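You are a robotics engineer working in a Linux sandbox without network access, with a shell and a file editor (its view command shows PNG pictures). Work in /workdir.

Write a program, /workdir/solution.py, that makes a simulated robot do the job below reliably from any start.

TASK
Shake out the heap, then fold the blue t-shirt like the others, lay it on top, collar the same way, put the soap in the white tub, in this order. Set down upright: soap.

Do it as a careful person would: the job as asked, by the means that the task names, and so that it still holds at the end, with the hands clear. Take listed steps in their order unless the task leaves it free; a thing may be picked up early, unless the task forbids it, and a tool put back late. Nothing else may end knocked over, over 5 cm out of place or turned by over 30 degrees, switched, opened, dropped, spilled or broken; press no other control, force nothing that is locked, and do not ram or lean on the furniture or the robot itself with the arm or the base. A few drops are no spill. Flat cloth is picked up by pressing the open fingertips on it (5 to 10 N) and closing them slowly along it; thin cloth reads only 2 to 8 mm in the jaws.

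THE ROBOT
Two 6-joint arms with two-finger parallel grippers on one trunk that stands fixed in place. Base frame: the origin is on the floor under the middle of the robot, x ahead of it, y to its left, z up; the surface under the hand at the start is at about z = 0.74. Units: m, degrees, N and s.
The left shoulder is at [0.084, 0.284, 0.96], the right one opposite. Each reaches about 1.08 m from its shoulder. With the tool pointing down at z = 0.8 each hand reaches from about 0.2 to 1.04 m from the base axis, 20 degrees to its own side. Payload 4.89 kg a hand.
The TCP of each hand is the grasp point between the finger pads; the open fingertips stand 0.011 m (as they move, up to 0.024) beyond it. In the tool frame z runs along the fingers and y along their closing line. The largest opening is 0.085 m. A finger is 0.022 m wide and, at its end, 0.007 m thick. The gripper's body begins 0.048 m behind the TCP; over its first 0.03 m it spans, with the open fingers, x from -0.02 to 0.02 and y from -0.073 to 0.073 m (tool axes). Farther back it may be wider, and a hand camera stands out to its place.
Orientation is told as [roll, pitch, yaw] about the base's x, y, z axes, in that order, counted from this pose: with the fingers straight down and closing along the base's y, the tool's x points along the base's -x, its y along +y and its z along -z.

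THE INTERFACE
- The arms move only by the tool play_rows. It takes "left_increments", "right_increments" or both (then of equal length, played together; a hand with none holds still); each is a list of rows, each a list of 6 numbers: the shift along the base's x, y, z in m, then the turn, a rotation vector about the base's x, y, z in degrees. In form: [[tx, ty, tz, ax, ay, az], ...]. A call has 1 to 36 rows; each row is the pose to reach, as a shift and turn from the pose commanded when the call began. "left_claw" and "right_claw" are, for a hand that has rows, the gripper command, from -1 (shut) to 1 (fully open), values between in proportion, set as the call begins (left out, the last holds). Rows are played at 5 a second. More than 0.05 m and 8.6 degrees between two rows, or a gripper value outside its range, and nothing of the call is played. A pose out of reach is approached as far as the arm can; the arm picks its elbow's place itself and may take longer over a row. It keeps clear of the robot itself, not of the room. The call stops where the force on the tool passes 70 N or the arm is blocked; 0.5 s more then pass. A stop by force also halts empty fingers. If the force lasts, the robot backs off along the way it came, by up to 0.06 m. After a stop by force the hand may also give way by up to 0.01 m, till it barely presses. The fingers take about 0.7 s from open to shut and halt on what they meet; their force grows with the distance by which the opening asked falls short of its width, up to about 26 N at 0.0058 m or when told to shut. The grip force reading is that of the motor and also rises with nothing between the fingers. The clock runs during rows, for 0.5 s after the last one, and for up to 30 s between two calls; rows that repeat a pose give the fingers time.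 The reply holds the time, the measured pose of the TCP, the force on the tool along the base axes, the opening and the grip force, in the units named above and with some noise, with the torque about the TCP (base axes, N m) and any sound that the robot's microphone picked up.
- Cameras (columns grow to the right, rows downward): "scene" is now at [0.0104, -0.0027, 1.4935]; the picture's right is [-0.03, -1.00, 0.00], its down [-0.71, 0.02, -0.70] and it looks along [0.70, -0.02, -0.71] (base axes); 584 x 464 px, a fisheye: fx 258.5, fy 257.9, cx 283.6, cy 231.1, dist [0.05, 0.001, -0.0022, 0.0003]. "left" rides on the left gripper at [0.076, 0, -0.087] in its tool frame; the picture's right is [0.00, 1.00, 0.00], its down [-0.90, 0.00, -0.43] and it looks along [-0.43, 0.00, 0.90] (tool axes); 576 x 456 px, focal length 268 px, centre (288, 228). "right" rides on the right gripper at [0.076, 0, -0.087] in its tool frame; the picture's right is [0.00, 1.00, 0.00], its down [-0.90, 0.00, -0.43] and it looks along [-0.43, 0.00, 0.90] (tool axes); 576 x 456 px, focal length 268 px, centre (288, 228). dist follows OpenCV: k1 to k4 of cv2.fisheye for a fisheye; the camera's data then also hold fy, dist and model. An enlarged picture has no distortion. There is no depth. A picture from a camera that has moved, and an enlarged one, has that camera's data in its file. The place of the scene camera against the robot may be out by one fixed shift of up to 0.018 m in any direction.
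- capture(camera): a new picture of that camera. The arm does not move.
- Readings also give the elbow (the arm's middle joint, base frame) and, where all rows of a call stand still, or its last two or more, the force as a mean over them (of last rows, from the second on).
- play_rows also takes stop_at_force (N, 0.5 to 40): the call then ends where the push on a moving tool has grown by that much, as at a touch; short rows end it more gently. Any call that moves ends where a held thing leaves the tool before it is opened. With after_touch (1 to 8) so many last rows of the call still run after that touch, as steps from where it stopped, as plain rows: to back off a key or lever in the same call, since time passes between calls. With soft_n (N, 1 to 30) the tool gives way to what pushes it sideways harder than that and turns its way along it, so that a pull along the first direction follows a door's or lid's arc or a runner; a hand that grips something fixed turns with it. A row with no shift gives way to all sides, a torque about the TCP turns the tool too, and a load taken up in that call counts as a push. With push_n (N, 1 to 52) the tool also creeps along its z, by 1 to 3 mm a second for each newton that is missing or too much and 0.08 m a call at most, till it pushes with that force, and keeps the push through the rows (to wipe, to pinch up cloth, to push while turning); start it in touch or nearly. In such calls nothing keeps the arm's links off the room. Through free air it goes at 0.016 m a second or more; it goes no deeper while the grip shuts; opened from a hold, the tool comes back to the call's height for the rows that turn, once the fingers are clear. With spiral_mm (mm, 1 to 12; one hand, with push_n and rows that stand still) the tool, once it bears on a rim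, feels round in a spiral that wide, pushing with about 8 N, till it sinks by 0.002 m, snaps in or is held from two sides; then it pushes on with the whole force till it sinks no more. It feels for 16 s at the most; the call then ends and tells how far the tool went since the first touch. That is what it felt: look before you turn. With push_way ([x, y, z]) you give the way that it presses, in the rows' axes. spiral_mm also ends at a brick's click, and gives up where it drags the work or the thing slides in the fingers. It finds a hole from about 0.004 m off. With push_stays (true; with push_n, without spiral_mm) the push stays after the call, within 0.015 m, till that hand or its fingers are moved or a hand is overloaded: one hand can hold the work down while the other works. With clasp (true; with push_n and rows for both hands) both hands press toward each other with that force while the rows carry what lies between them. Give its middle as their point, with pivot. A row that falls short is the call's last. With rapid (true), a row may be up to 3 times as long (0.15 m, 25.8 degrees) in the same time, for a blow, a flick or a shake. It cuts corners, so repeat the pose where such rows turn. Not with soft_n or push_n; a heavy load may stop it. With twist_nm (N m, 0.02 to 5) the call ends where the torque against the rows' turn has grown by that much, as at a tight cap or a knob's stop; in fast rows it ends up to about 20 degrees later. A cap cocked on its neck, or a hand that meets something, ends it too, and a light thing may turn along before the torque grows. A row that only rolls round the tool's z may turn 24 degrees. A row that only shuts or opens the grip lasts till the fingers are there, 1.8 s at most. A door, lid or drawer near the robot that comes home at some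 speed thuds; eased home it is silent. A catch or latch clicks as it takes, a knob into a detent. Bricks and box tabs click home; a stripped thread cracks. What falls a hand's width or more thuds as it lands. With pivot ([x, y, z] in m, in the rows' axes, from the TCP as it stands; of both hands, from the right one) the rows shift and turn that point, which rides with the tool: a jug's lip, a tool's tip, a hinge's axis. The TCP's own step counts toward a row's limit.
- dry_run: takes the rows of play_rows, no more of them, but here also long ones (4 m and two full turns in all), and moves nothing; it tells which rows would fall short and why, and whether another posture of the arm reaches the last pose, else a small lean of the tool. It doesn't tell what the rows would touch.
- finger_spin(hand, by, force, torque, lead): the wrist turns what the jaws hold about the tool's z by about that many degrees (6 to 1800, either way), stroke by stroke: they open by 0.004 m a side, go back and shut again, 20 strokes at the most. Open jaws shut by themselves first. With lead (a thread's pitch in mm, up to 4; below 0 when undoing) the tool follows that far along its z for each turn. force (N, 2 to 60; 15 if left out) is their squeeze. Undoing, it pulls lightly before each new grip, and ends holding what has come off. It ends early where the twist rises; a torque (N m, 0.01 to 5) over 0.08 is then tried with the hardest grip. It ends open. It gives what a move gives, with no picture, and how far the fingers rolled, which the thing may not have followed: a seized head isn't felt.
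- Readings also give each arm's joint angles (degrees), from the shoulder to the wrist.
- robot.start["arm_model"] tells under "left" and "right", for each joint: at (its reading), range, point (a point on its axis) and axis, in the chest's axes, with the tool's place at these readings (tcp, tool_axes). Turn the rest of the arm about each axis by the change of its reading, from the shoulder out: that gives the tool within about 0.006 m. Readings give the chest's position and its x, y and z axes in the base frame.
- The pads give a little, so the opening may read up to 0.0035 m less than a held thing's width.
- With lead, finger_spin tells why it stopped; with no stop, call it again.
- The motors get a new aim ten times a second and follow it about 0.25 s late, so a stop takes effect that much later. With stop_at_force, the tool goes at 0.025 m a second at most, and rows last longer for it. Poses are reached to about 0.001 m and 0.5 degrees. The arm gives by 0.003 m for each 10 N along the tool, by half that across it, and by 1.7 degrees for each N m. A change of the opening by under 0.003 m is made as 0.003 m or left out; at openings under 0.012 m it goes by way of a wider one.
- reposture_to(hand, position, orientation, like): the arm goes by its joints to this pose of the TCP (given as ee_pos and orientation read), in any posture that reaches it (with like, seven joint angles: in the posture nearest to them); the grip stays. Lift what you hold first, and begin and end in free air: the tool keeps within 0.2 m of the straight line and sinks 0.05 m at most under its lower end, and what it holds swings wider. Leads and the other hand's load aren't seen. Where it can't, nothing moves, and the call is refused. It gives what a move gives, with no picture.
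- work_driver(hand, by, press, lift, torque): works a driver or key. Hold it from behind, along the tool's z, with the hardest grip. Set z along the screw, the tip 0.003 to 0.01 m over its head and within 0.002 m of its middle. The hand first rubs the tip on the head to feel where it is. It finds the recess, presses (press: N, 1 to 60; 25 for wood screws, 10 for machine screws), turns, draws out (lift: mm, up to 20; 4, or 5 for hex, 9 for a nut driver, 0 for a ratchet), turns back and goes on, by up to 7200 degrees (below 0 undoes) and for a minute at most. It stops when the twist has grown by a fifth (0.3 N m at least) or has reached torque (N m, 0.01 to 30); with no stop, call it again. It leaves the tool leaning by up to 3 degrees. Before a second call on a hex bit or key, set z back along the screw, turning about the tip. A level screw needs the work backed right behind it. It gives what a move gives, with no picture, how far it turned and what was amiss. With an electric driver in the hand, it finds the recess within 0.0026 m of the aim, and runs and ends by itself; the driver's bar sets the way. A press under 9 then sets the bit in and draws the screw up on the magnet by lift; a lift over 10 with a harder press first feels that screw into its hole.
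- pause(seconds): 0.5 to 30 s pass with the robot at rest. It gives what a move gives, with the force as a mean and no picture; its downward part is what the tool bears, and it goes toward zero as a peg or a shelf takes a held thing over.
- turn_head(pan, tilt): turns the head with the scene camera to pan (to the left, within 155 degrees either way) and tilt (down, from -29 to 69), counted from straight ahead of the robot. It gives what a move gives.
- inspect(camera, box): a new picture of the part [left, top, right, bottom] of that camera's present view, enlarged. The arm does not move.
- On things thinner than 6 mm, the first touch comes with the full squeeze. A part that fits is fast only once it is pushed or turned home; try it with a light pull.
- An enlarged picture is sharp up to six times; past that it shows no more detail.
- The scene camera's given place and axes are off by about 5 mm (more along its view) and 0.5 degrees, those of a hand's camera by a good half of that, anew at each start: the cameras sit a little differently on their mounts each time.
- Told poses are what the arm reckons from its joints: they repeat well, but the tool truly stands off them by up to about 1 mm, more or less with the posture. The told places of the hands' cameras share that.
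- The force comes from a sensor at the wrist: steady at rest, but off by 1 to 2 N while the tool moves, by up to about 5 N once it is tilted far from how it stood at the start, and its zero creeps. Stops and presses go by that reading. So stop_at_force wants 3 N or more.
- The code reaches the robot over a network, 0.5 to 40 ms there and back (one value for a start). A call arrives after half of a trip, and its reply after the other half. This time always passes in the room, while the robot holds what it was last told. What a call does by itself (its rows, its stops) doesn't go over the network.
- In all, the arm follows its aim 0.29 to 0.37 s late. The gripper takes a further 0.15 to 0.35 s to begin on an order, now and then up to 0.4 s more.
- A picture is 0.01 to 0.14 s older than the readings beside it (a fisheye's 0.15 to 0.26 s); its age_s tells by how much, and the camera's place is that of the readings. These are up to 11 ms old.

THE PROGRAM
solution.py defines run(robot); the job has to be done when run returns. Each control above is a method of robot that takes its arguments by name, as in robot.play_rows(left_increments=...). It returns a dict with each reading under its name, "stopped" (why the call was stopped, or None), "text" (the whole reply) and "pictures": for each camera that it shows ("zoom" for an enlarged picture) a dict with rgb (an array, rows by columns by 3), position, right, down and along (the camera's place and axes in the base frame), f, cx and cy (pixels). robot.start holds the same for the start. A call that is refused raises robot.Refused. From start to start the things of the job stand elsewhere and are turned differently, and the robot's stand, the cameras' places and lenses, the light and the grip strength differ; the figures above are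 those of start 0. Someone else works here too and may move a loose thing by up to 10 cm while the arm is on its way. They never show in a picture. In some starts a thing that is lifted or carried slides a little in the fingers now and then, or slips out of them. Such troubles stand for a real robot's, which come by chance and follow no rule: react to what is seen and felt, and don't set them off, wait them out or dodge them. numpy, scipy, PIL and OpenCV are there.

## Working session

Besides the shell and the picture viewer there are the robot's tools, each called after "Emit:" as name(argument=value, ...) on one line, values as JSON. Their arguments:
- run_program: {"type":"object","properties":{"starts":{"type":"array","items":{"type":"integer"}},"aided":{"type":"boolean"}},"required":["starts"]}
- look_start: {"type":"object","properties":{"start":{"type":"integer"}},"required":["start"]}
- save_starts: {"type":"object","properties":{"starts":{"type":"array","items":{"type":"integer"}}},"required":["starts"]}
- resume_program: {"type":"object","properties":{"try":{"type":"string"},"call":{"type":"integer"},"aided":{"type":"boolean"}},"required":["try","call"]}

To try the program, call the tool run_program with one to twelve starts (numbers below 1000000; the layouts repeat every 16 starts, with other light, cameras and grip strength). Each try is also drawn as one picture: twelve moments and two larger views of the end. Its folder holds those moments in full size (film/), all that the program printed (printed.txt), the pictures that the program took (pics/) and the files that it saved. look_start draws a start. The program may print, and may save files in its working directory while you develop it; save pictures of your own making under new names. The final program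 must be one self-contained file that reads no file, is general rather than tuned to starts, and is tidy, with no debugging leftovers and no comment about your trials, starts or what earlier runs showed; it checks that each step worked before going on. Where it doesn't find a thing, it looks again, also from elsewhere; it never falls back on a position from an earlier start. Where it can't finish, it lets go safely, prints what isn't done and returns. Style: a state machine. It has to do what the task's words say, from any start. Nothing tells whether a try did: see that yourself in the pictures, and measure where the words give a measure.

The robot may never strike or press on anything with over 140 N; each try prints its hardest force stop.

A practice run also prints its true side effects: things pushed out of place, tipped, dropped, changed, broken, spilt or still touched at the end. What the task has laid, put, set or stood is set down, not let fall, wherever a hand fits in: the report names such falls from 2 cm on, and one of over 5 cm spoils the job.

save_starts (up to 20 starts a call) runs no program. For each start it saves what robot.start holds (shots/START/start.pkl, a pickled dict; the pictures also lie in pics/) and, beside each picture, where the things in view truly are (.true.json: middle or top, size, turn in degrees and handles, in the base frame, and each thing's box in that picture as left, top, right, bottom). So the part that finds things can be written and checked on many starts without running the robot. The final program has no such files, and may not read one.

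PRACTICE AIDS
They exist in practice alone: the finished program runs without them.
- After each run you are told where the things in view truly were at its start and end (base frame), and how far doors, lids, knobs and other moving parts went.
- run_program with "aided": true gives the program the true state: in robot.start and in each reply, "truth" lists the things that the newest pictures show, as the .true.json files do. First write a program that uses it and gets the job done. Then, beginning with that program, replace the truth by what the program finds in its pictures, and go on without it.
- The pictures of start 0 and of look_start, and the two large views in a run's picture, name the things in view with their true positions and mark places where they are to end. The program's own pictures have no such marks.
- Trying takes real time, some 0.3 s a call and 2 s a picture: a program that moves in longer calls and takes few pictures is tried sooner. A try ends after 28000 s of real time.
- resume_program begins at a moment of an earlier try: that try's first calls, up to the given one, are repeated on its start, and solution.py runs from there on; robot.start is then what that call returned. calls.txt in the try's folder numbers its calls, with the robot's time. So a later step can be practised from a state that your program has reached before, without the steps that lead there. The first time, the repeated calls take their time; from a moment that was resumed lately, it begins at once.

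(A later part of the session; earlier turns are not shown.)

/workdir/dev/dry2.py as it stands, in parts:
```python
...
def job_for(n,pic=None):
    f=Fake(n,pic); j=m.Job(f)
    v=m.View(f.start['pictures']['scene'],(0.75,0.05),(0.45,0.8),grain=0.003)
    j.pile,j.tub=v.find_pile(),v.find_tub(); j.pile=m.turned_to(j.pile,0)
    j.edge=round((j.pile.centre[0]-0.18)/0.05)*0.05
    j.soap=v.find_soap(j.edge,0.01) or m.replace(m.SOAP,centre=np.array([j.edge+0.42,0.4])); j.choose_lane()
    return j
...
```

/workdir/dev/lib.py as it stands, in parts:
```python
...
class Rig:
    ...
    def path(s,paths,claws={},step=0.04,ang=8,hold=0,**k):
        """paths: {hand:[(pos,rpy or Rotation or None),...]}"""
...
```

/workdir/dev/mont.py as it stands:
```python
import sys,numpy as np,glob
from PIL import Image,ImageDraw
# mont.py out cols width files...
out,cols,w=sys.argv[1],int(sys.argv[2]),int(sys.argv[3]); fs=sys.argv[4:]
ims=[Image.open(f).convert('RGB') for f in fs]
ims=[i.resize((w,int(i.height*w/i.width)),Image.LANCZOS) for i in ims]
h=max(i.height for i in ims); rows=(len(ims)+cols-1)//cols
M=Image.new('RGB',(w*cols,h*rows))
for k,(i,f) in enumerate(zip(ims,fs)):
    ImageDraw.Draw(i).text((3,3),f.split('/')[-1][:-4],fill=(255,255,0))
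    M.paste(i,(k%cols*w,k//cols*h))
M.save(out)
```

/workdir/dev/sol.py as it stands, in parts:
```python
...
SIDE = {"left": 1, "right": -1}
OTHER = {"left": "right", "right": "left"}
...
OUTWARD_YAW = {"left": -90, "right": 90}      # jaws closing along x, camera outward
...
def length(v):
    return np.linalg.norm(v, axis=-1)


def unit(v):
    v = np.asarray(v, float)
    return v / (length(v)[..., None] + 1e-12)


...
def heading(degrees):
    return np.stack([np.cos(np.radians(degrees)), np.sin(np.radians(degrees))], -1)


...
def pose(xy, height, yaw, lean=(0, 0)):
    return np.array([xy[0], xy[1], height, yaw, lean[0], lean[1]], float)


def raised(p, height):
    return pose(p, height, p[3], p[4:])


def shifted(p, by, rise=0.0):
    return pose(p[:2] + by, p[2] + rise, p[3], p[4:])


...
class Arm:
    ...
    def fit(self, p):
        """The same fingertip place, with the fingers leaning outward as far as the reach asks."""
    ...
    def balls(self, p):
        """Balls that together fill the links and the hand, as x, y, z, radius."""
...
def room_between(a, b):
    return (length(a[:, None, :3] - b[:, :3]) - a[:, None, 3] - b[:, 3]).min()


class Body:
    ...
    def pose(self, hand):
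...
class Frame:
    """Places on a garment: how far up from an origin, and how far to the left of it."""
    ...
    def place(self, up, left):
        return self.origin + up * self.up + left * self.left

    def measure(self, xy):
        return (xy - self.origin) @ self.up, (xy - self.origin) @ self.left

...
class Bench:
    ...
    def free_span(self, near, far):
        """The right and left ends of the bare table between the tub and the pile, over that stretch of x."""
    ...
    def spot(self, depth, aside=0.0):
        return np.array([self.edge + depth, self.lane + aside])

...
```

Emit:
resume_program(try="024_start7", call=92, aided=true)

```text
start 7: the program ran to its end; ended at 334 s after 107 calls; force stops 0; side effects: none; picture: runs/028_start7/film.png
truly, at the start (base frame, m): blue t-shirt middle [0.615, 0.18, 0.775], its own corners (two of the hem, then the upper outer ends) [[0.534, 0.185, 0.742], [0.61, 0.203, 0.741], [0.632, 0.082, 0.741], [0.554, 0.253, 0.743]], the middle of its top edge [0.706, 0.127, 0.741], 17% lying open; soap middle [0.783, 0.413, 0.772], turned 127.0 degrees; wash tub top [0.576, -0.235, 0.744], turned -109.0 degrees; white tub middle [0.576, -0.235, 0.777], turned -109.0 degrees; folded red t-shirt middle [0.523, 0.544, 0.775], turned -87.0 degrees; folded white t-shirt middle [0.532, 0.549, 0.754], turned -88.0 degrees; t-shirt tray middle [0.527, 0.545, 0.746], turned -88.0 degrees; green shorts middle [0.527, 1.017, 0.777], its own corners (two of the hem, then the upper outer ends) [[0.475, 1.026, 0.745], [0.48, 0.909, 0.745], [0.588, 0.894, 0.747], [0.615, 1.044, 0.747]], the middle of its top edge [0.543, 0.939, 0.745], 18% lying open; red tub middle [0.526, 1.008, 0.777], turned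 -90.0 degrees
truly, at the end (base frame, m): blue t-shirt middle [0.619, 0.23, 0.751], its own corners (two of the hem, then the upper outer ends) [[0.876, 0.272, 0.761], [0.684, 0.329, 0.745], [0.438, 0.139, 0.741], [0.524, 0.205, 0.746]], the middle of its top edge [0.435, 0.256, 0.747], 39% lying open; soap middle [0.783, 0.413, 0.772], turned 127.0 degrees; wash tub top [0.576, -0.235, 0.744], turned -109.0 degrees; folded red t-shirt middle [0.523, 0.544, 0.775], turned -87.0 degrees; folded white t-shirt middle [0.532, 0.549, 0.754], turned -88.0 degrees; t-shirt tray middle [0.527, 0.545, 0.746], turned -88.0 degrees
```

```bash
cd /workdir/runs/028_start7; grep -v '^  #' log.txt | grep -v '^  lane' | cut -c1-220; python3 ../../dev/mont.py /workdir/dev/v/m.png 4 420 v0[2-9]*.png v1[0-3]*.png
```

```text
STATE examine  t175 real 0 call 0
PIC v01_smooth call 4 ([[0.916, 0.285, 0.75], [0.865, -0.011, 0.752], [0.485, -0.023, 0.753], [0.539, 0.312, 0.756]], [0.427, 0.149, 0.742], 0.9, 0.766)
STATE check_strip  t177 real 3 call 4
STATE fold_side  t177 real 3 call 4
STATE check_strip  t190 real 47 call 10
PIC v02_fold_side call 14 ([[0.896, 0.301, 0.746], [0.875, -0.013, 0.753], [0.485, -0.023, 0.753], [0.538, 0.185, 0.754]], [0.426, 0.149, 0.742], 0.79, 0.783)
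SPAN 0.05:(-0.185 0.099) 0.12:(-0.214 0.105) 0.20:(-0.187 0.105) 0.30:(-0.176 0.138) 0.40:(-0.168 0.163) 0.46:(-0.171 0.170) len 0.483
STATE fold_side  t192 real 52 call 14
STATE check_strip  t204 real 90 call 20
PIC v03_fold_side call 24 ([[0.888, 0.226, 0.75], [0.88, -0.005, 0.752], [0.487, -0.023, 0.754], [0.538, 0.185, 0.754]], [0.426, 0.149, 0.742], 0.76, 0.782)
SPAN 0.05:(-0.182 0.099) 0.12:(-0.214 0.105) 0.20:(-0.187 0.105) 0.30:(-0.173 0.132) 0.40:(-0.163 0.137) 0.46:(-0.165 0.132) len 0.486
STATE fold_side  t206 real 95 call 24
STATE check_strip  t218 real 135 call 30
PIC v04_fold_side call 34 ([[0.889, 0.194, 0.752], [0.882, 0.001, 0.752], [0.49, -0.022, 0.754], [0.538, 0.185, 0.754]], [0.427, 0.148, 0.742], 0.73, 0.784)
SPAN 0.05:(-0.174 0.102) 0.12:(-0.213 0.107) 0.20:(-0.184 0.107) 0.30:(-0.169 0.113) 0.40:(-0.158 0.115) 0.46:(-0.158 0.106) len 0.482
STATE fold_side  t220 real 141 call 34
STATE check_strip  t231 real 184 call 40
PIC v05_fold_side call 44 ([[0.888, 0.214, 0.758], [0.857, -0.019, 0.751], [0.497, 0.057, 0.764], [0.539, 0.186, 0.754]], [0.429, 0.146, 0.742], 0.68, 0.782)
SPAN 0.05:(-0.107 0.101) 0.12:(-0.138 0.107) 0.20:(-0.156 0.107) 0.30:(-0.165 0.130) 0.40:(-0.171 0.131) 0.46:(-0.169 0.122) len 0.478
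STATE fold_side  t234 real 192 call 44
STATE check_strip  t246 real 243 call 50
PIC v06_fold_side call 54 ([[0.883, 0.203, 0.758], [0.813, -0.021, 0.751], [0.506, 0.081, 0.774], [0.539, 0.186, 0.754]], [0.43, 0.145, 0.742], 0.58, 0.794)
SPAN 0.05:(-0.090 0.103) 0.12:(-0.110 0.108) 0.20:(-0.096 0.108) 0.30:(-0.144 0.129) 0.40:(-0.175 0.127) 0.46:(-0.042 0.112) len 0.463
STATE fold_side  t248 real 249 call 54
STATE check_strip  t261 real 291 call 60
PIC v07_fold_side call 64 ([[0.883, 0.196, 0.758], [0.814, 0.083, 0.77], [0.506, 0.081, 0.774], [0.539, 0.186, 0.754]], [0.43, 0.145, 0.742], 0.52, 0.794)
SPAN 0.05:(-0.088 0.104) 0.12:(-0.109 0.110) 0.20:(-0.094 0.110) 0.30:(-0.121 0.127) 0.40:(-0.093 0.122) 0.46:(-0.048 0.106) len 0.465
STATE fold_half  t263 real 296 call 64
fold_half: the fingers do not get hold of the cloth
STATE check_packet  t285 real 376 call 76
PIC v08_fold_half call 80 ([[0.883, 0.196, 0.758], [0.814, 0.083, 0.77], [0.503, 0.073, 0.774], [0.538, 0.186, 0.754]], [0.428, 0.146, 0.742], 0.53, 0.795)
STATE check_strip  t287 real 384 call 80
PIC v09_fold_half call 84 ([[0.883, 0.196, 0.758], [0.814, 0.083, 0.77], [0.503, 0.073, 0.774], [0.538, 0.186, 0.754]], [0.428, 0.146, 0.742], 0.53, 0.795)
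SPAN 0.05:(-0.090 0.105) 0.12:(-0.115 0.109) 0.20:(-0.096 0.109) 0.30:(-0.121 0.127) 0.40:(-0.093 0.121) 0.46:(-0.046 0.106) len 0.465
STATE examine  t289 real 387 call 84
PIC v10_fold_half call 88 ([[0.883, 0.196, 0.758], [0.814, 0.083, 0.77], [0.503, 0.073, 0.774], [0.538, 0.186, 0.754]], [0.428, 0.146, 0.742], 0.53, 0.795)
STATE draw  t290 real 389 call 88
STATE examine  t310 real 451 call 95
PIC v11_draw call 99 ([[0.394, 0.318, 0.749], [0.443, 0.231, 0.744], [0.701, 0.172, 0.741], [0.6, 0.258, 0.76]], [0.858, 0.251, 0.755], 0.4, 0.793)
STATE draw  t312 real 455 call 99
Not done: shake out the heap, fold the shirt, lay it on the pile, put the soap in the tub
END real 533
```

View /workdir/dev/v/m.png

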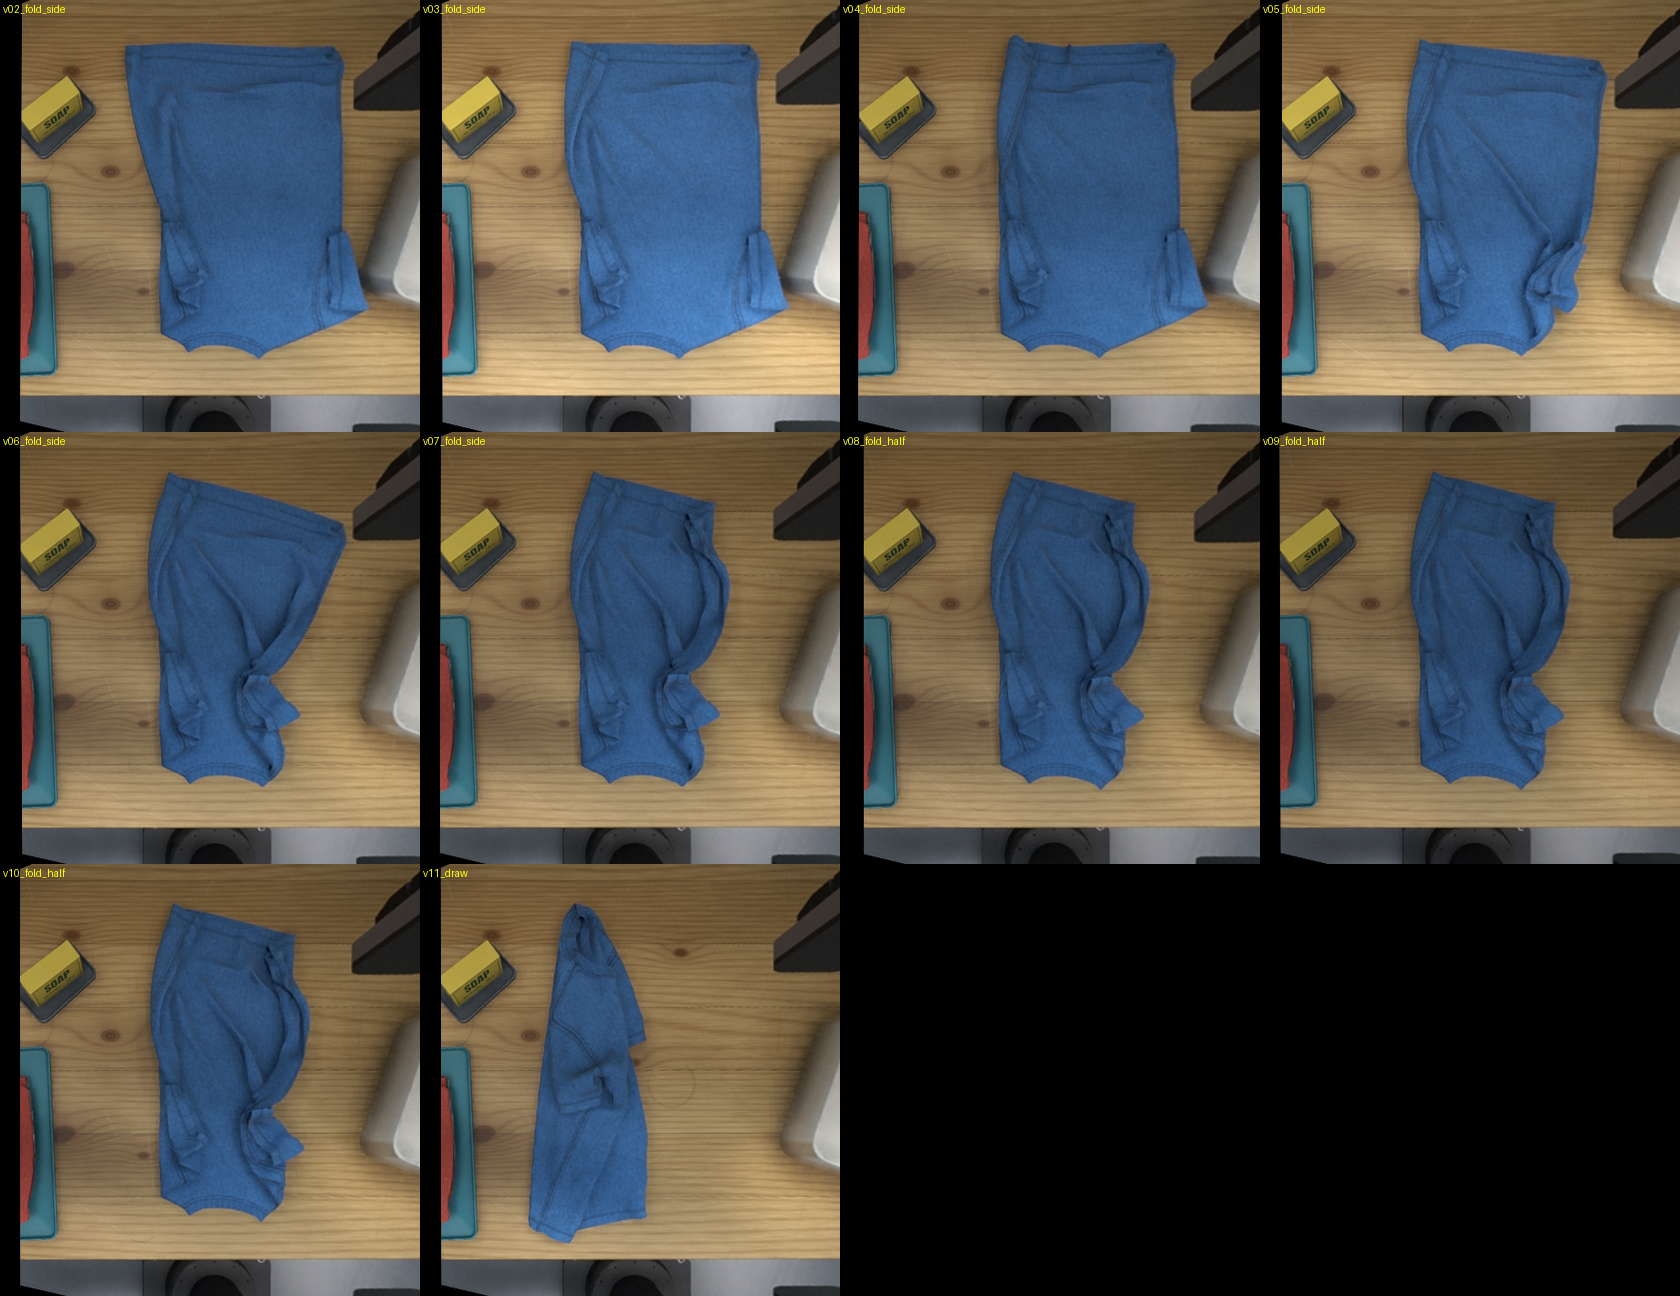

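```bash
cd /workdir/dev; cat > t_side.py <<'EOF'
from dry4 import *
from itertools import product
def arc(start, goal, height, end, lean):
    step = goal - start[:2]; u=m.unit(step)
    turn = -(lean + start[4:] @ u) * u
    return [m.pose(start[:2] + step * (t + np.sin(np.pi * t / 2) ** 2) / 2, height * np.sin(np.pi * t) + end * t, start[3], start[4:] + t * turn) for t in np.linspace(0, 1, 7)[1:]]
for n in (2,3,4,9,12,14,15):
    j=job_for(n); f=j.frame=m.Frame(j.spot(0.03),m.heading(0.)); A=j.body.arms
    for hand in m.HANDS:
        side,other=m.SIDE[hand],m.OTHER[hand]
        def sweep(h,p):
            K,ht,end,lean=(0.022,0.03,0.018,35) if h==hand else (0.052,0.07,0.024,40)
            up,left=f.measure(p[:2]); path=arc(p,f.place(up,side*(0.211+K-side*left)),ht,end,lean)
            return [A[h].balls(A[h].fit(q)) for q in [m.raised(p,0.11),p,*path,m.shifted(path[-1],-side*f.left*(0.04 if h==hand else 0.02),0.06)]]
        print(n,hand,'E%.2f lane %.2f'%(j.edge,j.lane))
        for ht in (9,18,27,36,45):
            H=sweep(hand,m.pose(f.place(0.468,side*0.149),0.01,0,(ht,0))); r=[]
            for st in (0,18,36,45):
                S=sweep(other,m.pose(f.place(0.14,side*0.22),0.01,m.OUTWARD_YAW[other],(0,side*st)))
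                g=[m.room_between(a,b) for a,b in zip(H,S)]; r.append('%d:%.3f@%d'%(st,min(g),np.argmin(g)))
            print('    hem tilt',ht,' '.join(r))
EOF
python3 t_side.py
```

```text
2 left E0.45 lane 0.03
    hem tilt 9 0:0.011@0 18:0.039@8 36:0.039@8 45:0.039@8
    hem tilt 18 0:0.015@0 18:0.027@8 36:0.027@8 45:0.027@8
    hem tilt 27 0:-0.011@5 18:-0.010@4 36:-0.002@4 45:0.003@4
    hem tilt 36 0:-0.046@5 18:-0.050@5 36:-0.047@4 45:-0.039@4
    hem tilt 45 0:-0.039@7 18:-0.039@7 36:-0.044@3 45:-0.048@3
2 right E0.45 lane 0.03
    hem tilt 9 0:0.016@0 18:0.022@8 36:0.022@8 45:0.022@8
    hem tilt 18 0:0.007@8 18:0.007@8 36:0.007@8 45:0.007@8
    hem tilt 27 0:-0.015@8 18:-0.015@8 36:-0.015@8 45:-0.015@8
    hem tilt 36 0:-0.051@5 18:-0.053@4 36:-0.038@4 45:-0.032@8
    hem tilt 45 0:-0.040@8 18:-0.040@8 36:-0.046@3 45:-0.044@3
3 left E0.50 lane 0.14
    hem tilt 9 0:-0.007@0 18:0.020@8 36:0.020@8 45:0.020@8
    hem tilt 18 0:0.012@8 18:0.012@8 36:0.012@8 45:0.012@8
    hem tilt 27 0:-0.011@5 18:-0.012@5 36:-0.009@5 45:-0.006@5
    hem tilt 36 0:-0.043@6 18:-0.048@6 36:-0.050@6 45:-0.053@5
    hem tilt 45 0:-0.031@7 18:-0.042@2 36:-0.040@0 45:-0.044@3
3 right E0.50 lane 0.14
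    hem tilt 9 0:-0.029@3 18:-0.016@8 36:-0.016@8 45:-0.016@8
    hem tilt 18 0:-0.043@3 18:-0.028@8 36:-0.028@8 45:-0.028@8
    hem tilt 27 0:-0.046@3 18:-0.040@8 36:-0.040@8 45:-0.040@8
    hem tilt 36 0:-0.043@8 18:-0.043@8 36:-0.043@8 45:-0.043@8
    hem tilt 45 0:-0.040@7 18:-0.040@7 36:-0.043@3 45:-0.040@7
4 left E0.50 lane 0.04
    hem tilt 9 0:-0.011@8 18:-0.011@8 36:-0.011@8 45:-0.011@8
    hem tilt 18 0:-0.025@8 18:-0.025@8 36:-0.025@8 45:-0.025@8
    hem tilt 27 0:-0.039@8 18:-0.039@8 36:-0.039@8 45:-0.039@8
    hem tilt 36 0:-0.049@6 18:-0.052@5 36:-0.050@4 45:-0.042@4
    hem tilt 45 0:-0.039@7 18:-0.040@2 36:-0.043@3 45:-0.048@3
4 right E0.50 lane 0.04
    hem tilt 9 0:-0.020@8 18:-0.020@8 36:-0.020@8 45:-0.020@8
    hem tilt 18 0:-0.034@8 18:-0.034@8 36:-0.034@8 45:-0.034@8
    hem tilt 27 0:-0.042@8 18:-0.042@8 36:-0.042@8 45:-0.042@8
    hem tilt 36 0:-0.042@5 18:-0.053@4 36:-0.040@4 45:-0.037@7
    hem tilt 45 0:-0.030@7 18:-0.035@2 36:-0.046@3 45:-0.045@3
9 left E0.45 lane 0.08
    hem tilt 9 0:0.009@1 18:0.055@8 36:0.055@8 45:0.055@8
    hem tilt 18 0:0.008@1 18:0.036@4 36:0.042@4 45:0.045@8
    hem tilt 27 0:-0.012@5 18:-0.011@4 36:-0.005@4 45:-0.001@5
    hem tilt 36 0:-0.052@6 18:-0.049@5 36:-0.053@4 45:-0.045@4
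    hem tilt 45 0:-0.038@7 18:-0.041@2 36:-0.040@2 45:-0.048@3
9 right E0.45 lane 0.08
    hem tilt 9 0:0.015@8 18:0.015@8 36:0.015@8 45:0.015@8
    hem tilt 18 0:0.000@8 18:0.000@8 36:0.000@8 45:0.000@8
    hem tilt 27 0:-0.019@8 18:-0.019@8 36:-0.019@8 45:-0.019@8
    hem tilt 36 0:-0.047@4 18:-0.048@3 36:-0.037@8 45:-0.037@8
    hem tilt 45 0:-0.036@6 18:-0.035@6 36:-0.045@3 45:-0.040@3
12 left E0.50 lane 0.12
    hem tilt 9 0:-0.010@0 18:0.012@8 36:0.012@8 45:0.012@8
    hem tilt 18 0:0.013@8 18:0.013@8 36:0.013@8 45:0.013@8
    hem tilt 27 0:-0.012@5 18:-0.012@5 36:-0.008@5 45:-0.005@5
    hem tilt 36 0:-0.045@6 18:-0.050@6 36:-0.051@5 45:-0.052@5
    hem tilt 45 0:-0.033@7 18:-0.042@2 36:-0.041@1 45:-0.045@3
12 right E0.50 lane 0.12
    hem tilt 9 0:-0.023@3 18:-0.019@8 36:-0.019@8 45:-0.019@8
    hem tilt 18 0:-0.044@3 18:-0.029@8 36:-0.029@8 45:-0.029@8
    hem tilt 27 0:-0.050@3 18:-0.040@8 36:-0.040@8 45:-0.040@8
    hem tilt 36 0:-0.042@8 18:-0.042@8 36:-0.042@8 45:-0.042@8
    hem tilt 45 0:-0.038@7 18:-0.038@0 36:-0.044@3 45:-0.038@3
14 left E0.50 lane 0.09
    hem tilt 9 0:-0.002@1 18:0.008@8 36:0.008@8 45:0.008@8
    hem tilt 18 0:-0.003@8 18:-0.003@8 36:-0.003@8 45:-0.003@8
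    hem tilt 27 0:-0.013@8 18:-0.013@8 36:-0.013@8 45:-0.013@8
    hem tilt 36 0:-0.050@6 18:-0.051@6 36:-0.052@5 45:-0.049@4
    hem tilt 45 0:-0.037@2 18:-0.042@2 36:-0.039@2 45:-0.047@3
14 right E0.50 lane 0.09
    hem tilt 9 0:-0.027@8 18:-0.027@8 36:-0.027@8 45:-0.027@8
    hem tilt 18 0:-0.037@4 18:-0.036@8 36:-0.036@8 45:-0.036@8
    hem tilt 27 0:-0.043@8 18:-0.043@8 36:-0.043@8 45:-0.043@8
    hem tilt 36 0:-0.041@8 18:-0.048@3 36:-0.041@8 45:-0.041@8
    hem tilt 45 0:-0.036@7 18:-0.036@7 36:-0.046@3 45:-0.040@3
15 left E0.50 lane 0.02
    hem tilt 9 0:-0.011@8 18:-0.011@8 36:-0.011@8 45:-0.011@8
    hem tilt 18 0:-0.025@8 18:-0.025@8 36:-0.025@8 45:-0.025@8
    hem tilt 27 0:-0.034@8 18:-0.034@8 36:-0.034@8 45:-0.034@8
    hem tilt 36 0:-0.047@6 18:-0.051@5 36:-0.048@4 45:-0.045@8
    hem tilt 45 0:-0.039@7 18:-0.039@7 36:-0.044@3 45:-0.048@3
15 right E0.50 lane 0.02
    hem tilt 9 0:-0.011@5 18:-0.011@8 36:-0.011@8 45:-0.011@8
    hem tilt 18 0:-0.029@8 18:-0.029@8 36:-0.029@8 45:-0.029@8
    hem tilt 27 0:-0.038@8 18:-0.038@8 36:-0.038@8 45:-0.038@8
    hem tilt 36 0:-0.050@5 18:-0.052@4 36:-0.042@4 45:-0.034@4
    hem tilt 45 0:-0.034@6 18:-0.036@2 36:-0.045@3 45:-0.046@3
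```

```bash
cd /workdir/dev; cat > t_side.py <<'EOF'
from dry4 import *
from itertools import product
names=['upper','elbow','fore','w1','w2','hand','body','cam']
def which(arm,p,i):
    b=arm.balls(p); return b[i].round(2)
def arc(start, goal, height, end, lean, fwd):
    step = goal - start[:2]; u=m.unit(step)
    return [m.pose(start[:2] + step * (t + np.sin(np.pi * t / 2) ** 2) / 2, height * np.sin(np.pi * t) + end * t, start[3], (1-t)*start[4:] - t * lean*u + min(1,2*t)*np.array([fwd,0])) for t in np.linspace(0, 1, 7)[1:]]
for n in (4,12,15):
  for neck in (0.03,0.0):
    j=job_for(n); f=j.frame=m.Frame(j.spot(neck),m.heading(0.)); A=j.body.arms
    for hand in m.HANDS:
        side,other=m.SIDE[hand],m.OTHER[hand]
        def sweep(h,p,lean,fwd):
            K,ht,end=(0.022,0.03,0.018) if h==hand else (0.052,0.07,0.024)
            up,left=f.measure(p[:2]); path=arc(p,f.place(up,side*(0.211+K-side*left)),ht,end,lean,fwd)
            return [A[h].balls(A[h].fit(q)) for q in [p,*path,m.shifted(path[-1],-side*f.left*(0.04 if h==hand else 0.02),0.06)]]
        print(n,hand,'E%.2f lane %.2f neck %.2f'%(j.edge,j.lane,neck))
        for hl in (35,15):
            H=sweep(hand,m.pose(f.place(0.468,side*0.149),0.01,0,(9,0)),hl,0)
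            for st,fwd in ((18,0),(36,0),(36,25),(36,-20)):
                S=sweep(other,m.pose(f.place(0.14,side*0.22),0.01,m.OUTWARD_YAW[other],(0,side*st)),40,fwd)
                g=[m.room_between(a,b) for a,b in zip(H,S)]; k=np.argmin(g); a,b=H[k],S[k]
                d=m.length(a[:,None,:3]-b[:,:3])-a[:,None,3]-b[:,3]; i,l=np.unravel_index(d.argmin(),d.shape)
                print('   hl',hl,'st',st,'fwd',fwd,np.round(np.array(g)*1000).astype(int),a[i].round(2),b[l].round(2))
EOF
python3 t_side.py
```

```text
4 left E0.50 lane 0.04 neck 0.03
   hl 35 st 18 fwd 0 [59 51 44 29 15 21 22  3] [0.73 0.03 0.95 0.04] [ 0.73 -0.01  0.9   0.02]
   hl 35 st 36 fwd 0 [88 70 54 38 24 26 22  3] [0.73 0.03 0.95 0.04] [ 0.73 -0.01  0.9   0.02]
   hl 35 st 36 fwd 25 [88 80 64 61 46 45 36 16] [0.73 0.03 0.95 0.04] [ 0.68 -0.02  0.92  0.02]
   hl 35 st 36 fwd -20 [ 88  52  26  12   8  12   8 -11] [0.73 0.03 0.95 0.04] [ 0.71 -0.02  0.92  0.04]
   hl 15 st 18 fwd 0 [ 59  61  55  57  64  81 104  88] [0.79 0.17 0.99 0.04] [0.73 0.16 0.9  0.02]
   hl 15 st 36 fwd 0 [ 88  83  68  69  74  86 104  88] [0.79 0.17 0.99 0.04] [0.73 0.14 0.89 0.02]
   hl 15 st 36 fwd 25 [ 88  91  79  91  94 103 118 101] [0.79 0.17 0.99 0.04] [0.7  0.14 0.9  0.02]
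   hl 15 st 36 fwd -20 [88 66 49 50 62 76 92 76] [0.79 0.17 0.99 0.04] [0.71 0.08 0.96 0.04]
4 right E0.50 lane 0.04 neck 0.03
   hl 35 st 18 fwd 0 [50 42 19  3  4 14 17 -1] [0.71 0.01 0.91 0.04] [0.67 0.05 0.87 0.04]
   hl 35 st 36 fwd 0 [80 63 33 17 15 20 17 -1] [0.71 0.01 0.91 0.04] [0.67 0.05 0.87 0.04]
   hl 35 st 36 fwd 25 [80 65 43 39 35 35 32 17] [0.71 0.01 0.91 0.04] [0.65 0.05 0.86 0.04]
   hl 35 st 36 fwd -20 [80 49 21  7  7  7  5 -9] [0.71 0.01 0.91 0.04] [0.7  0.07 0.89 0.04]
   hl 15 st 18 fwd 0 [ 50  47  34  43  60  81 100  85] [ 0.77 -0.12  0.97  0.04] [ 0.73 -0.09  0.9   0.02]
   hl 15 st 36 fwd 0 [ 80  65  51  58  70  87 100  85] [ 0.77 -0.12  0.97  0.04] [ 0.73 -0.07  0.89  0.02]
   hl 15 st 36 fwd 25 [ 80  67  61  79  88 101 112  99] [ 0.77 -0.12  0.97  0.04] [ 0.7  -0.07  0.9   0.02]
   hl 15 st 36 fwd -20 [80 56 44 49 62 77 90 75] [ 0.77 -0.12  0.97  0.04] [ 0.71 -0.03  0.94  0.04]
4 left E0.50 lane 0.04 neck 0.00
   hl 35 st 18 fwd 0 [72 58 67 59 53 47 54 33] [0.72 0.02 0.98 0.04] [ 0.7  -0.01  0.9   0.02]
   hl 35 st 36 fwd 0 [102 103  82  67  60  51  54  33] [0.72 0.02 0.98 0.04] [ 0.7  -0.01  0.9   0.02]
   hl 35 st 36 fwd 25 [102  98  94  90  82  71  70  46] [0.72 0.02 0.98 0.04] [ 0.65 -0.02  0.92  0.02]
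   hl 35 st 36 fwd -20 [102  79  46  28  29  27  28  10] [0.72 0.02 0.98 0.04] [ 0.69 -0.05  0.94  0.04]
   hl 15 st 18 fwd 0 [ 72  68  81  84  88 108 124 108] [0.44 0.19 1.06 0.06] [0.53 0.06 1.   0.04]
   hl 15 st 36 fwd 0 [102 107  95  94  96 113 124 108] [0.78 0.15 1.02 0.04] [0.7  0.1  0.9  0.02]
   hl 15 st 36 fwd 25 [102 107 103 101 118 132 139 122] [0.43 0.17 1.07 0.06] [0.54 0.01 1.01 0.04]
   hl 15 st 36 fwd -20 [102  87  67  66  78  95 106  90] [0.78 0.15 1.02 0.04] [0.7  0.05 0.97 0.04]
4 right E0.50 lane 0.04 neck 0.00
   hl 35 st 18 fwd 0 [69 64 58 37 30 33 38 26] [0.71 0.02 0.96 0.04] [0.7  0.08 0.9  0.02]
   hl 35 st 36 fwd 0 [102  85  69  48  39  38  38  26] [0.71 0.02 0.96 0.04] [0.7  0.08 0.9  0.02]
   hl 35 st 36 fwd 25 [102  94  80  71  60  55  50  37] [0.71 0.02 0.96 0.04] [0.65 0.09 0.92 0.02]
   hl 35 st 36 fwd -20 [102  68  44  26  26  27  25  13] [0.71 0.02 0.96 0.04] [0.68 0.09 0.92 0.04]
   hl 15 st 18 fwd 0 [ 69  74  69  66  77  96 120 101] [ 0.76 -0.1   1.    0.04] [ 0.7  -0.05  0.91  0.02]
   hl 15 st 36 fwd 0 [102  98  83  79  87 101 120 101] [ 0.76 -0.1   1.    0.04] [ 0.7  -0.03  0.9   0.02]
   hl 15 st 36 fwd 25 [102 104  95 101 107 118 133 113] [ 0.77 -0.12  1.    0.04] [ 0.67 -0.07  0.9   0.02]
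   hl 15 st 36 fwd -20 [102  81  66  63  77  91 109  90] [ 0.76 -0.1   1.    0.04] [0.69 0.   0.94 0.04]
12 left E0.50 lane 0.12 neck 0.03
   hl 35 st 18 fwd 0 [43 40 58 54 44 42 36 22] [0.76 0.08 0.98 0.04] [0.73 0.08 0.9  0.02]
   hl 35 st 36 fwd 0 [94 88 73 60 49 46 36 22] [0.76 0.08 0.98 0.04] [0.73 0.08 0.9  0.02]
   hl 35 st 36 fwd 25 [94 81 68 62 72 67 54 38] [0.76 0.08 0.98 0.04] [0.68 0.07 0.92 0.02]
   hl 35 st 36 fwd -20 [ 94  64  35  13  12  12   5 -11] [0.76 0.08 0.98 0.04] [0.72 0.04 0.94 0.04]
   hl 15 st 18 fwd 0 [ 43  47  62  68  78  96 110  92] [0.47 0.23 1.06 0.06] [0.56 0.17 0.97 0.04]
   hl 15 st 36 fwd 0 [ 94  92  91  78  86 100 110  92] [0.8  0.22 1.01 0.04] [0.73 0.19 0.9  0.02]
   hl 15 st 36 fwd 25 [ 94  88  70  73  94 117 125 106] [0.46 0.21 1.06 0.06] [0.58 0.11 0.99 0.04]
   hl 15 st 36 fwd -20 [94 72 57 47 62 79 88 71] [0.8  0.22 1.01 0.04] [0.73 0.13 0.97 0.04]
12 right E0.50 lane 0.12 neck 0.03
   hl 35 st 18 fwd 0 [35 10 -3  7  7  4 -4 -5] [0.71 0.06 0.84 0.04] [0.67 0.11 0.84 0.04]
   hl 35 st 36 fwd 0 [63 33 18 19 12  5 -4 -5] [0.71 0.06 0.84 0.04] [0.67 0.11 0.84 0.04]
   hl 35 st 36 fwd 25 [63 35 28 37 19 11  0  1] [0.7  0.03 0.8  0.04] [0.66 0.09 0.78 0.04]
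   hl 35 st 36 fwd -20 [ 63  34  15   6   3   2  -7 -10] [0.71 0.06 0.84 0.04] [0.68 0.11 0.84 0.04]
   hl 15 st 18 fwd 0 [35 22 22 42 62 74 87 67] [ 0.76 -0.08  0.93  0.04] [ 0.73 -0.04  0.88  0.02]
   hl 15 st 36 fwd 0 [63 45 43 56 67 75 87 67] [ 0.76 -0.07  0.94  0.04] [0.73 0.01 0.89 0.02]
   hl 15 st 36 fwd 25 [63 47 54 70 75 80 92 72] [ 0.76 -0.08  0.93  0.04] [ 0.72 -0.01  0.87  0.02]
   hl 15 st 36 fwd -20 [63 46 40 45 59 71 85 65] [ 0.76 -0.07  0.94  0.04] [0.69 0.01 0.88 0.04]
12 left E0.50 lane 0.12 neck 0.00
   hl 35 st 18 fwd 0 [69 59 49 74 74 72 73 56] [0.45 0.2  1.07 0.06] [0.53 0.09 1.01 0.04]
   hl 35 st 36 fwd 0 [94 95 93 89 79 75 73 56] [0.75 0.07 1.01 0.04] [0.64 0.01 0.98 0.04]
   hl 35 st 36 fwd 25 [94 91 54 49 70 92 94 78] [0.44 0.18 1.07 0.06] [0.54 0.09 1.01 0.04]
   hl 35 st 36 fwd -20 [94 71 53 32 31 30 28 11] [0.75 0.07 1.01 0.04] [0.7  0.02 0.97 0.04]
   hl 15 st 18 fwd 0 [ 69  66  63  86 105 121 141 123] [0.45 0.21 1.09 0.06] [0.56 0.11 1.02 0.04]
   hl 15 st 36 fwd 0 [ 94 101 108 106 112 125 141 123] [0.79 0.27 0.99 0.04] [0.64 0.18 0.97 0.04]
   hl 15 st 36 fwd 25 [ 94  96  66  62  83 107 128 129] [0.45 0.2  1.08 0.06] [0.54 0.09 1.01 0.04]
   hl 15 st 36 fwd -20 [ 94  78  70  65  80  95 109  91] [0.8  0.22 1.03 0.04] [0.71 0.11 0.99 0.04]
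12 right E0.50 lane 0.12 neck 0.00
   hl 35 st 18 fwd 0 [52 46 22 17 26 32 28 13] [0.68 0.06 0.9  0.04] [0.64 0.11 0.84 0.04]
   hl 35 st 36 fwd 0 [85 64 40 32 37 35 28 13] [0.68 0.06 0.9  0.04] [0.64 0.11 0.84 0.04]
   hl 35 st 36 fwd 25 [85 66 51 53 54 48 38 18] [0.68 0.06 0.9  0.04] [0.63 0.11 0.84 0.04]
   hl 35 st 36 fwd -20 [85 57 35 24 26 27 22  8] [0.68 0.06 0.9  0.04] [0.66 0.13 0.87 0.04]
   hl 15 st 18 fwd 0 [ 52  55  46  55  76  96 116  91] [ 0.75 -0.06  0.97  0.04] [ 0.7  -0.    0.9   0.02]
   hl 15 st 36 fwd 0 [ 85  74  64  70  86  99 116  91] [ 0.75 -0.06  0.97  0.04] [0.7  0.01 0.89 0.02]
   hl 15 st 36 fwd 25 [ 85  77  76  91 104 109 127  97] [ 0.75 -0.06  0.97  0.04] [0.67 0.02 0.9  0.02]
   hl 15 st 36 fwd -20 [ 85  69  60  63  78  90 108  86] [ 0.75 -0.06  0.97  0.04] [0.67 0.03 0.91 0.04]
15 left E0.50 lane 0.02 neck 0.03
   hl 35 st 18 fwd 0 [60 52 45 20 18 17 19  3] [0.73 0.02 0.94 0.04] [ 0.73 -0.02  0.9   0.02]
   hl 35 st 36 fwd 0 [89 71 55 31 27 22 19  3] [0.73 0.02 0.94 0.04] [ 0.73 -0.02  0.9   0.02]
   hl 35 st 36 fwd 25 [89 81 65 54 49 41 33 15] [0.73 0.02 0.94 0.04] [ 0.68 -0.03  0.92  0.02]
   hl 35 st 36 fwd -20 [89 54 29  9 12 10  6 -9] [0.73 0.02 0.94 0.04] [ 0.71 -0.04  0.92  0.04]
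   hl 15 st 18 fwd 0 [ 60  54  56  50  60  84 102  86] [0.78 0.15 0.99 0.04] [0.73 0.1  0.91 0.02]
   hl 15 st 36 fwd 0 [ 89  77  69  63  70  89 102  86] [0.78 0.15 0.99 0.04] [0.73 0.09 0.9  0.02]
   hl 15 st 36 fwd 25 [ 89  82  80  85  90 105 115  98] [0.79 0.16 0.99 0.04] [0.7  0.12 0.9  0.02]
   hl 15 st 36 fwd -20 [89 61 52 47 60 79 90 75] [0.78 0.15 0.99 0.04] [0.72 0.05 0.94 0.04]
15 right E0.50 lane 0.02 neck 0.03
   hl 35 st 18 fwd 0 [49 41 27  8  5 12 18  1] [0.72 0.   0.92 0.04] [0.67 0.06 0.9  0.04]
   hl 35 st 36 fwd 0 [78 61 40 21 16 18 18  1] [0.72 0.   0.92 0.04] [0.67 0.06 0.9  0.04]
   hl 35 st 36 fwd 25 [78 64 50 43 36 34 31 20] [0.72 0.   0.92 0.04] [0.68 0.07 0.92 0.02]
   hl 35 st 36 fwd -20 [ 78  47  24  10   7   9   5 -11] [0.72 0.   0.92 0.04] [0.7  0.06 0.89 0.04]
   hl 15 st 18 fwd 0 [ 49  51  40  41  62  82 101  86] [ 0.78 -0.13  0.98  0.04] [ 0.73 -0.1   0.9   0.02]
   hl 15 st 36 fwd 0 [ 78  73  56  55  72  87 101  86] [ 0.77 -0.12  0.98  0.04] [ 0.73 -0.05  0.9   0.02]
   hl 15 st 36 fwd 25 [ 78  75  67  77  91 102 113  98] [ 0.78 -0.13  0.98  0.04] [ 0.7  -0.08  0.9   0.02]
   hl 15 st 36 fwd -20 [78 60 46 46 63 78 91 76] [ 0.78 -0.13  0.98  0.04] [ 0.71 -0.05  0.94  0.04]
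15 left E0.50 lane 0.02 neck 0.00
   hl 35 st 18 fwd 0 [73 70 68 60 46 50 50 29] [0.72 0.01 0.98 0.04] [ 0.7  -0.02  0.9   0.02]
   hl 35 st 36 fwd 0 [104  95  83  68  53  54  50  29] [0.72 0.01 0.98 0.04] [ 0.7  -0.02  0.9   0.02]
   hl 35 st 36 fwd 25 [104 110  95  91  75  73  65  42] [0.72 0.01 0.98 0.04] [ 0.65 -0.03  0.92  0.02]
   hl 35 st 36 fwd -20 [104  75  48  30  28  31  27  10] [0.72 0.01 0.98 0.04] [ 0.69 -0.06  0.94  0.04]
   hl 15 st 18 fwd 0 [ 73  68  82  76  90 104 127 104] [0.44 0.18 1.05 0.06] [0.53 0.05 1.   0.04]
   hl 15 st 36 fwd 0 [104 108  96  87  98 109 127 104] [0.78 0.14 1.01 0.04] [0.7  0.09 0.9  0.02]
   hl 15 st 36 fwd 25 [104 107 106 110 120 127 142 118] [0.79 0.19 0.99 0.04] [0.64 0.08 0.97 0.04]
   hl 15 st 36 fwd -20 [104  89  69  64  80  93 109  90] [0.78 0.14 1.01 0.04] [0.7  0.03 0.97 0.04]
15 right E0.50 lane 0.02 neck 0.00
   hl 35 st 18 fwd 0 [70 71 57 44 35 36 39 27] [0.71 0.01 0.97 0.04] [0.7  0.06 0.9  0.02]
   hl 35 st 36 fwd 0 [108  91  68  54  43  40  39  27] [0.71 0.01 0.97 0.04] [0.7  0.06 0.9  0.02]
   hl 35 st 36 fwd 25 [108 102  79  77  65  58  52  39] [0.71 0.01 0.97 0.04] [0.65 0.07 0.92 0.02]
   hl 35 st 36 fwd -20 [108  74  42  29  26  28  26  13] [0.71 0.01 0.97 0.04] [0.68 0.08 0.92 0.04]
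   hl 15 st 18 fwd 0 [ 70  73  68  72  81  99 122 102] [ 0.77 -0.13  1.    0.04] [ 0.7  -0.1   0.9   0.02]
   hl 15 st 36 fwd 0 [108  97  82  84  90 104 122 102] [ 0.77 -0.13  1.    0.04] [ 0.7  -0.09  0.89  0.02]
   hl 15 st 36 fwd 25 [108 103  93 107 111 121 136 114] [ 0.77 -0.13  1.    0.04] [ 0.67 -0.08  0.9   0.02]
   hl 15 st 36 fwd -20 [108  80  64  66  78  93 109  90] [ 0.77 -0.13  1.    0.04] [ 0.68 -0.03  0.96  0.04]
```

```bash
cd /workdir/dev; cat > t_free.py <<'EOF'
from dry4 import *
for n in range(32):
    j=job_for(n); a=np.array(j.free_span(0.08,0.26)); b=np.array(j.free_span(0.26,0.52)); c=np.array(j.free_span(0.12,0.2))
    print(n,'E%.2f lane %.3f'%(j.edge,j.lane),'sleeve zone',(a-j.lane).round(3),'%.3f'%np.ptp(a),'narrow zone %.3f'%np.ptp(c),'body',(b-j.lane).round(3),'tub',j.tub.centre.round(2),round(j.tub.yaw))
EOF
python3 t_free.py
```

```text
0 E0.35 lane 0.165 sleeve zone [-0.225  0.225] 0.450 narrow zone 0.455 body [-0.25   0.235] tub [ 0.57 -0.24] 77
1 E0.35 lane 0.090 sleeve zone [-0.22   0.225] 0.445 narrow zone 0.445 body [-0.265  0.24 ] tub [ 0.54 -0.32] 70
2 E0.45 lane 0.030 sleeve zone [-0.22   0.215] 0.435 narrow zone 0.435 body [-0.255  0.21 ] tub [ 0.65 -0.37] 77
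3 E0.50 lane 0.135 sleeve zone [-0.26   0.295] 0.555 narrow zone 0.565 body [-0.255  0.285] tub [ 0.75 -0.29] -85
4 E0.50 lane 0.035 sleeve zone [-0.215  0.255] 0.470 narrow zone 0.500 body [-0.23  0.16] tub [ 0.7  -0.37] -68
5 E0.45 lane -0.005 sleeve zone [-0.27  0.26] 0.530 narrow zone 0.550 body [-0.265  0.265] tub [ 0.64 -0.44] -81
6 E0.40 lane 0.140 sleeve zone [-0.2    0.245] 0.445 narrow zone 0.455 body [-0.21   0.145] tub [ 0.58 -0.24] -73
7 E0.35 lane 0.185 sleeve zone [-0.23   0.255] 0.485 narrow zone 0.485 body [-0.26  0.17] tub [ 0.59 -0.23] 71
8 E0.35 lane 0.050 sleeve zone [-0.24   0.245] 0.485 narrow zone 0.495 body [-0.24  0.24] tub [ 0.55 -0.35] -87
9 E0.45 lane 0.075 sleeve zone [-0.21   0.215] 0.425 narrow zone 0.430 body [-0.395  0.21 ] tub [ 0.58 -0.31] -81
10 E0.40 lane 0.115 sleeve zone [-0.23  0.29] 0.520 narrow zone 0.525 body [-0.26   0.175] tub [ 0.57 -0.29] 81
11 E0.35 lane 0.220 sleeve zone [-0.255  0.255] 0.510 narrow zone 0.530 body [-0.255  0.25 ] tub [ 0.55 -0.22] -74
12 E0.50 lane 0.120 sleeve zone [-0.26   0.315] 0.575 narrow zone 0.590 body [-0.25   0.215] tub [ 0.76 -0.3 ] -84
13 E0.45 lane 0.080 sleeve zone [-0.26   0.265] 0.525 narrow zone 0.535 body [-0.255  0.2  ] tub [ 0.66 -0.34] -84
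14 E0.50 lane 0.090 sleeve zone [-0.245  0.245] 0.490 narrow zone 0.510 body [-0.27  0.19] tub [ 0.68 -0.34] -73
15 E0.50 lane 0.020 sleeve zone [-0.22  0.29] 0.510 narrow zone 0.520 body [-0.22  0.16] tub [ 0.69 -0.36] -87
16 E0.35 lane 0.150 sleeve zone [-0.22  0.22] 0.440 narrow zone 0.445 body [-0.25  0.23] tub [ 0.56 -0.25] 77
17 E0.35 lane 0.075 sleeve zone [-0.22   0.225] 0.445 narrow zone 0.450 body [-0.26  0.24] tub [ 0.53 -0.33] 70
18 E0.45 lane 0.005 sleeve zone [-0.22   0.215] 0.435 narrow zone 0.440 body [-0.245  0.21 ] tub [ 0.65 -0.39] 79
19 E0.50 lane 0.120 sleeve zone [-0.26  0.29] 0.550 narrow zone 0.565 body [-0.255  0.275] tub [ 0.76 -0.3 ] -85
20 E0.50 lane 0.035 sleeve zone [-0.215  0.255] 0.470 narrow zone 0.500 body [-0.22  0.16] tub [ 0.7  -0.37] -68
21 E0.45 lane -0.005 sleeve zone [-0.265  0.26 ] 0.525 narrow zone 0.540 body [-0.26  0.26] tub [ 0.64 -0.44] -81
22 E0.40 lane 0.135 sleeve zone [-0.205  0.235] 0.440 narrow zone 0.450 body [-0.265  0.15 ] tub [ 0.57 -0.25] -71
23 E0.35 lane 0.175 sleeve zone [-0.22   0.245] 0.465 narrow zone 0.465 body [-0.255  0.165] tub [ 0.58 -0.24] 71
24 E0.35 lane 0.060 sleeve zone [-0.245  0.245] 0.490 narrow zone 0.500 body [-0.24   0.235] tub [ 0.56 -0.35] -87
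25 E0.45 lane 0.070 sleeve zone [-0.215  0.22 ] 0.435 narrow zone 0.445 body [-0.215  0.215] tub [ 0.61 -0.32] -80
26 E0.40 lane 0.105 sleeve zone [-0.23   0.285] 0.515 narrow zone 0.525 body [-0.255  0.17 ] tub [ 0.59 -0.3 ] 82
27 E0.35 lane 0.225 sleeve zone [-0.25  0.25] 0.500 narrow zone 0.520 body [-0.25   0.245] tub [ 0.54 -0.21] -74
28 E0.50 lane 0.130 sleeve zone [-0.26   0.305] 0.565 narrow zone 0.580 body [-0.255  0.2  ] tub [ 0.72 -0.29] -84
29 E0.45 lane 0.075 sleeve zone [-0.26  0.27] 0.530 narrow zone 0.535 body [-0.25   0.205] tub [ 0.67 -0.35] -84
30 E0.50 lane 0.095 sleeve zone [-0.24   0.245] 0.485 narrow zone 0.510 body [-0.24   0.185] tub [ 0.69 -0.33] -73
31 E0.50 lane 0.025 sleeve zone [-0.215  0.285] 0.500 narrow zone 0.510 body [-0.215  0.155] tub [ 0.68 -0.35] -88
```

```bash
cd /workdir/runs; for d in 020_start*; do echo $d; grep -c PIC $d/log.txt; done; ls 020_start12 020_start13 020_start2 | grep png | tr '\n' ' '; grep -h "tub \[" 020_start*/log.txt | awk '{for(i=1;i<=NF;i++) if($i=="tub") print $(i+1),$(i+2),$(i+3)}' | uniq | head -40
```

```text
020_start1
11
020_start11
11
020_start12
11
020_start13
11
020_start2
11
020_start4
11
020_start7
11
020_start9
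11
film.png v01_heap.png v02_draw.png v03_open.png v04_open.png v05_open.png v06_spread.png v07_spread.png v08_open.png v09_spread.png v10_spread.png v11_spread.png film.png v01_heap.png v02_draw.png v03_open.png v04_open.png v05_open.png v06_spread.png v07_spread.png v08_spread.png v09_spread.png v10_spread.png v11_spread.png film.png v01_heap.png v02_draw.png v03_open.png v04_open.png v05_open.png v06_spread.png v07_spread.png v08_open.png v09_spread.png v10_open.png v11_spread.png [ 0.529 -0.331]
[ 0.529 -0.33
[ 0.53 -0.33]
[ 0.529 -0.33
[ 0.529 -0.329]
[ 0.529 -0.33
[ 0.538 -0.212]
[ 0.537 -0.212]
[ 0.731 -0.306]
[ 0.731 -0.305]
[ 0.73 -0.305]
[ 0.731 -0.305]
[ 0.652 -0.355]
[ 0.653 -0.356]
[ 0.652 -0.355]
[ 0.652 -0.356]
[ 0.653 -0.356]
[ 0.653 -0.355]
[ 0.653 -0.356]
[ 0.641 -0.377]
[ 0.64 -0.377]
[ 0.64 -0.376]
[ 0.64 -0.377]
[ 0.641 -0.376]
[ 0.64 -0.376]
[ 0.641 -0.376]
[ 0.64 -0.377]
[ 0.704 -0.359]
[ 0.704 -0.358]
[ 0.704 -0.357]
[ 0.704 -0.358]
[ 0.572 -0.237]
[ 0.572 -0.236]
[ 0.572 -0.237]
[ 0.571 -0.237]
[ 0.572 -0.237]
[ 0.572 -0.236]
[ 0.571 -0.252]
[ 0.607 -0.304]
[ 0.606 -0.304]
```

```bash
cd /workdir/runs; python3 ../dev/mont.py /workdir/dev/v/m.png 6 300 $(for s in 1 2 4 7 11 12 13; do ls 020_start$s/v*spread.png | tail -4; done | head -30)
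```

```text
(no output)
```

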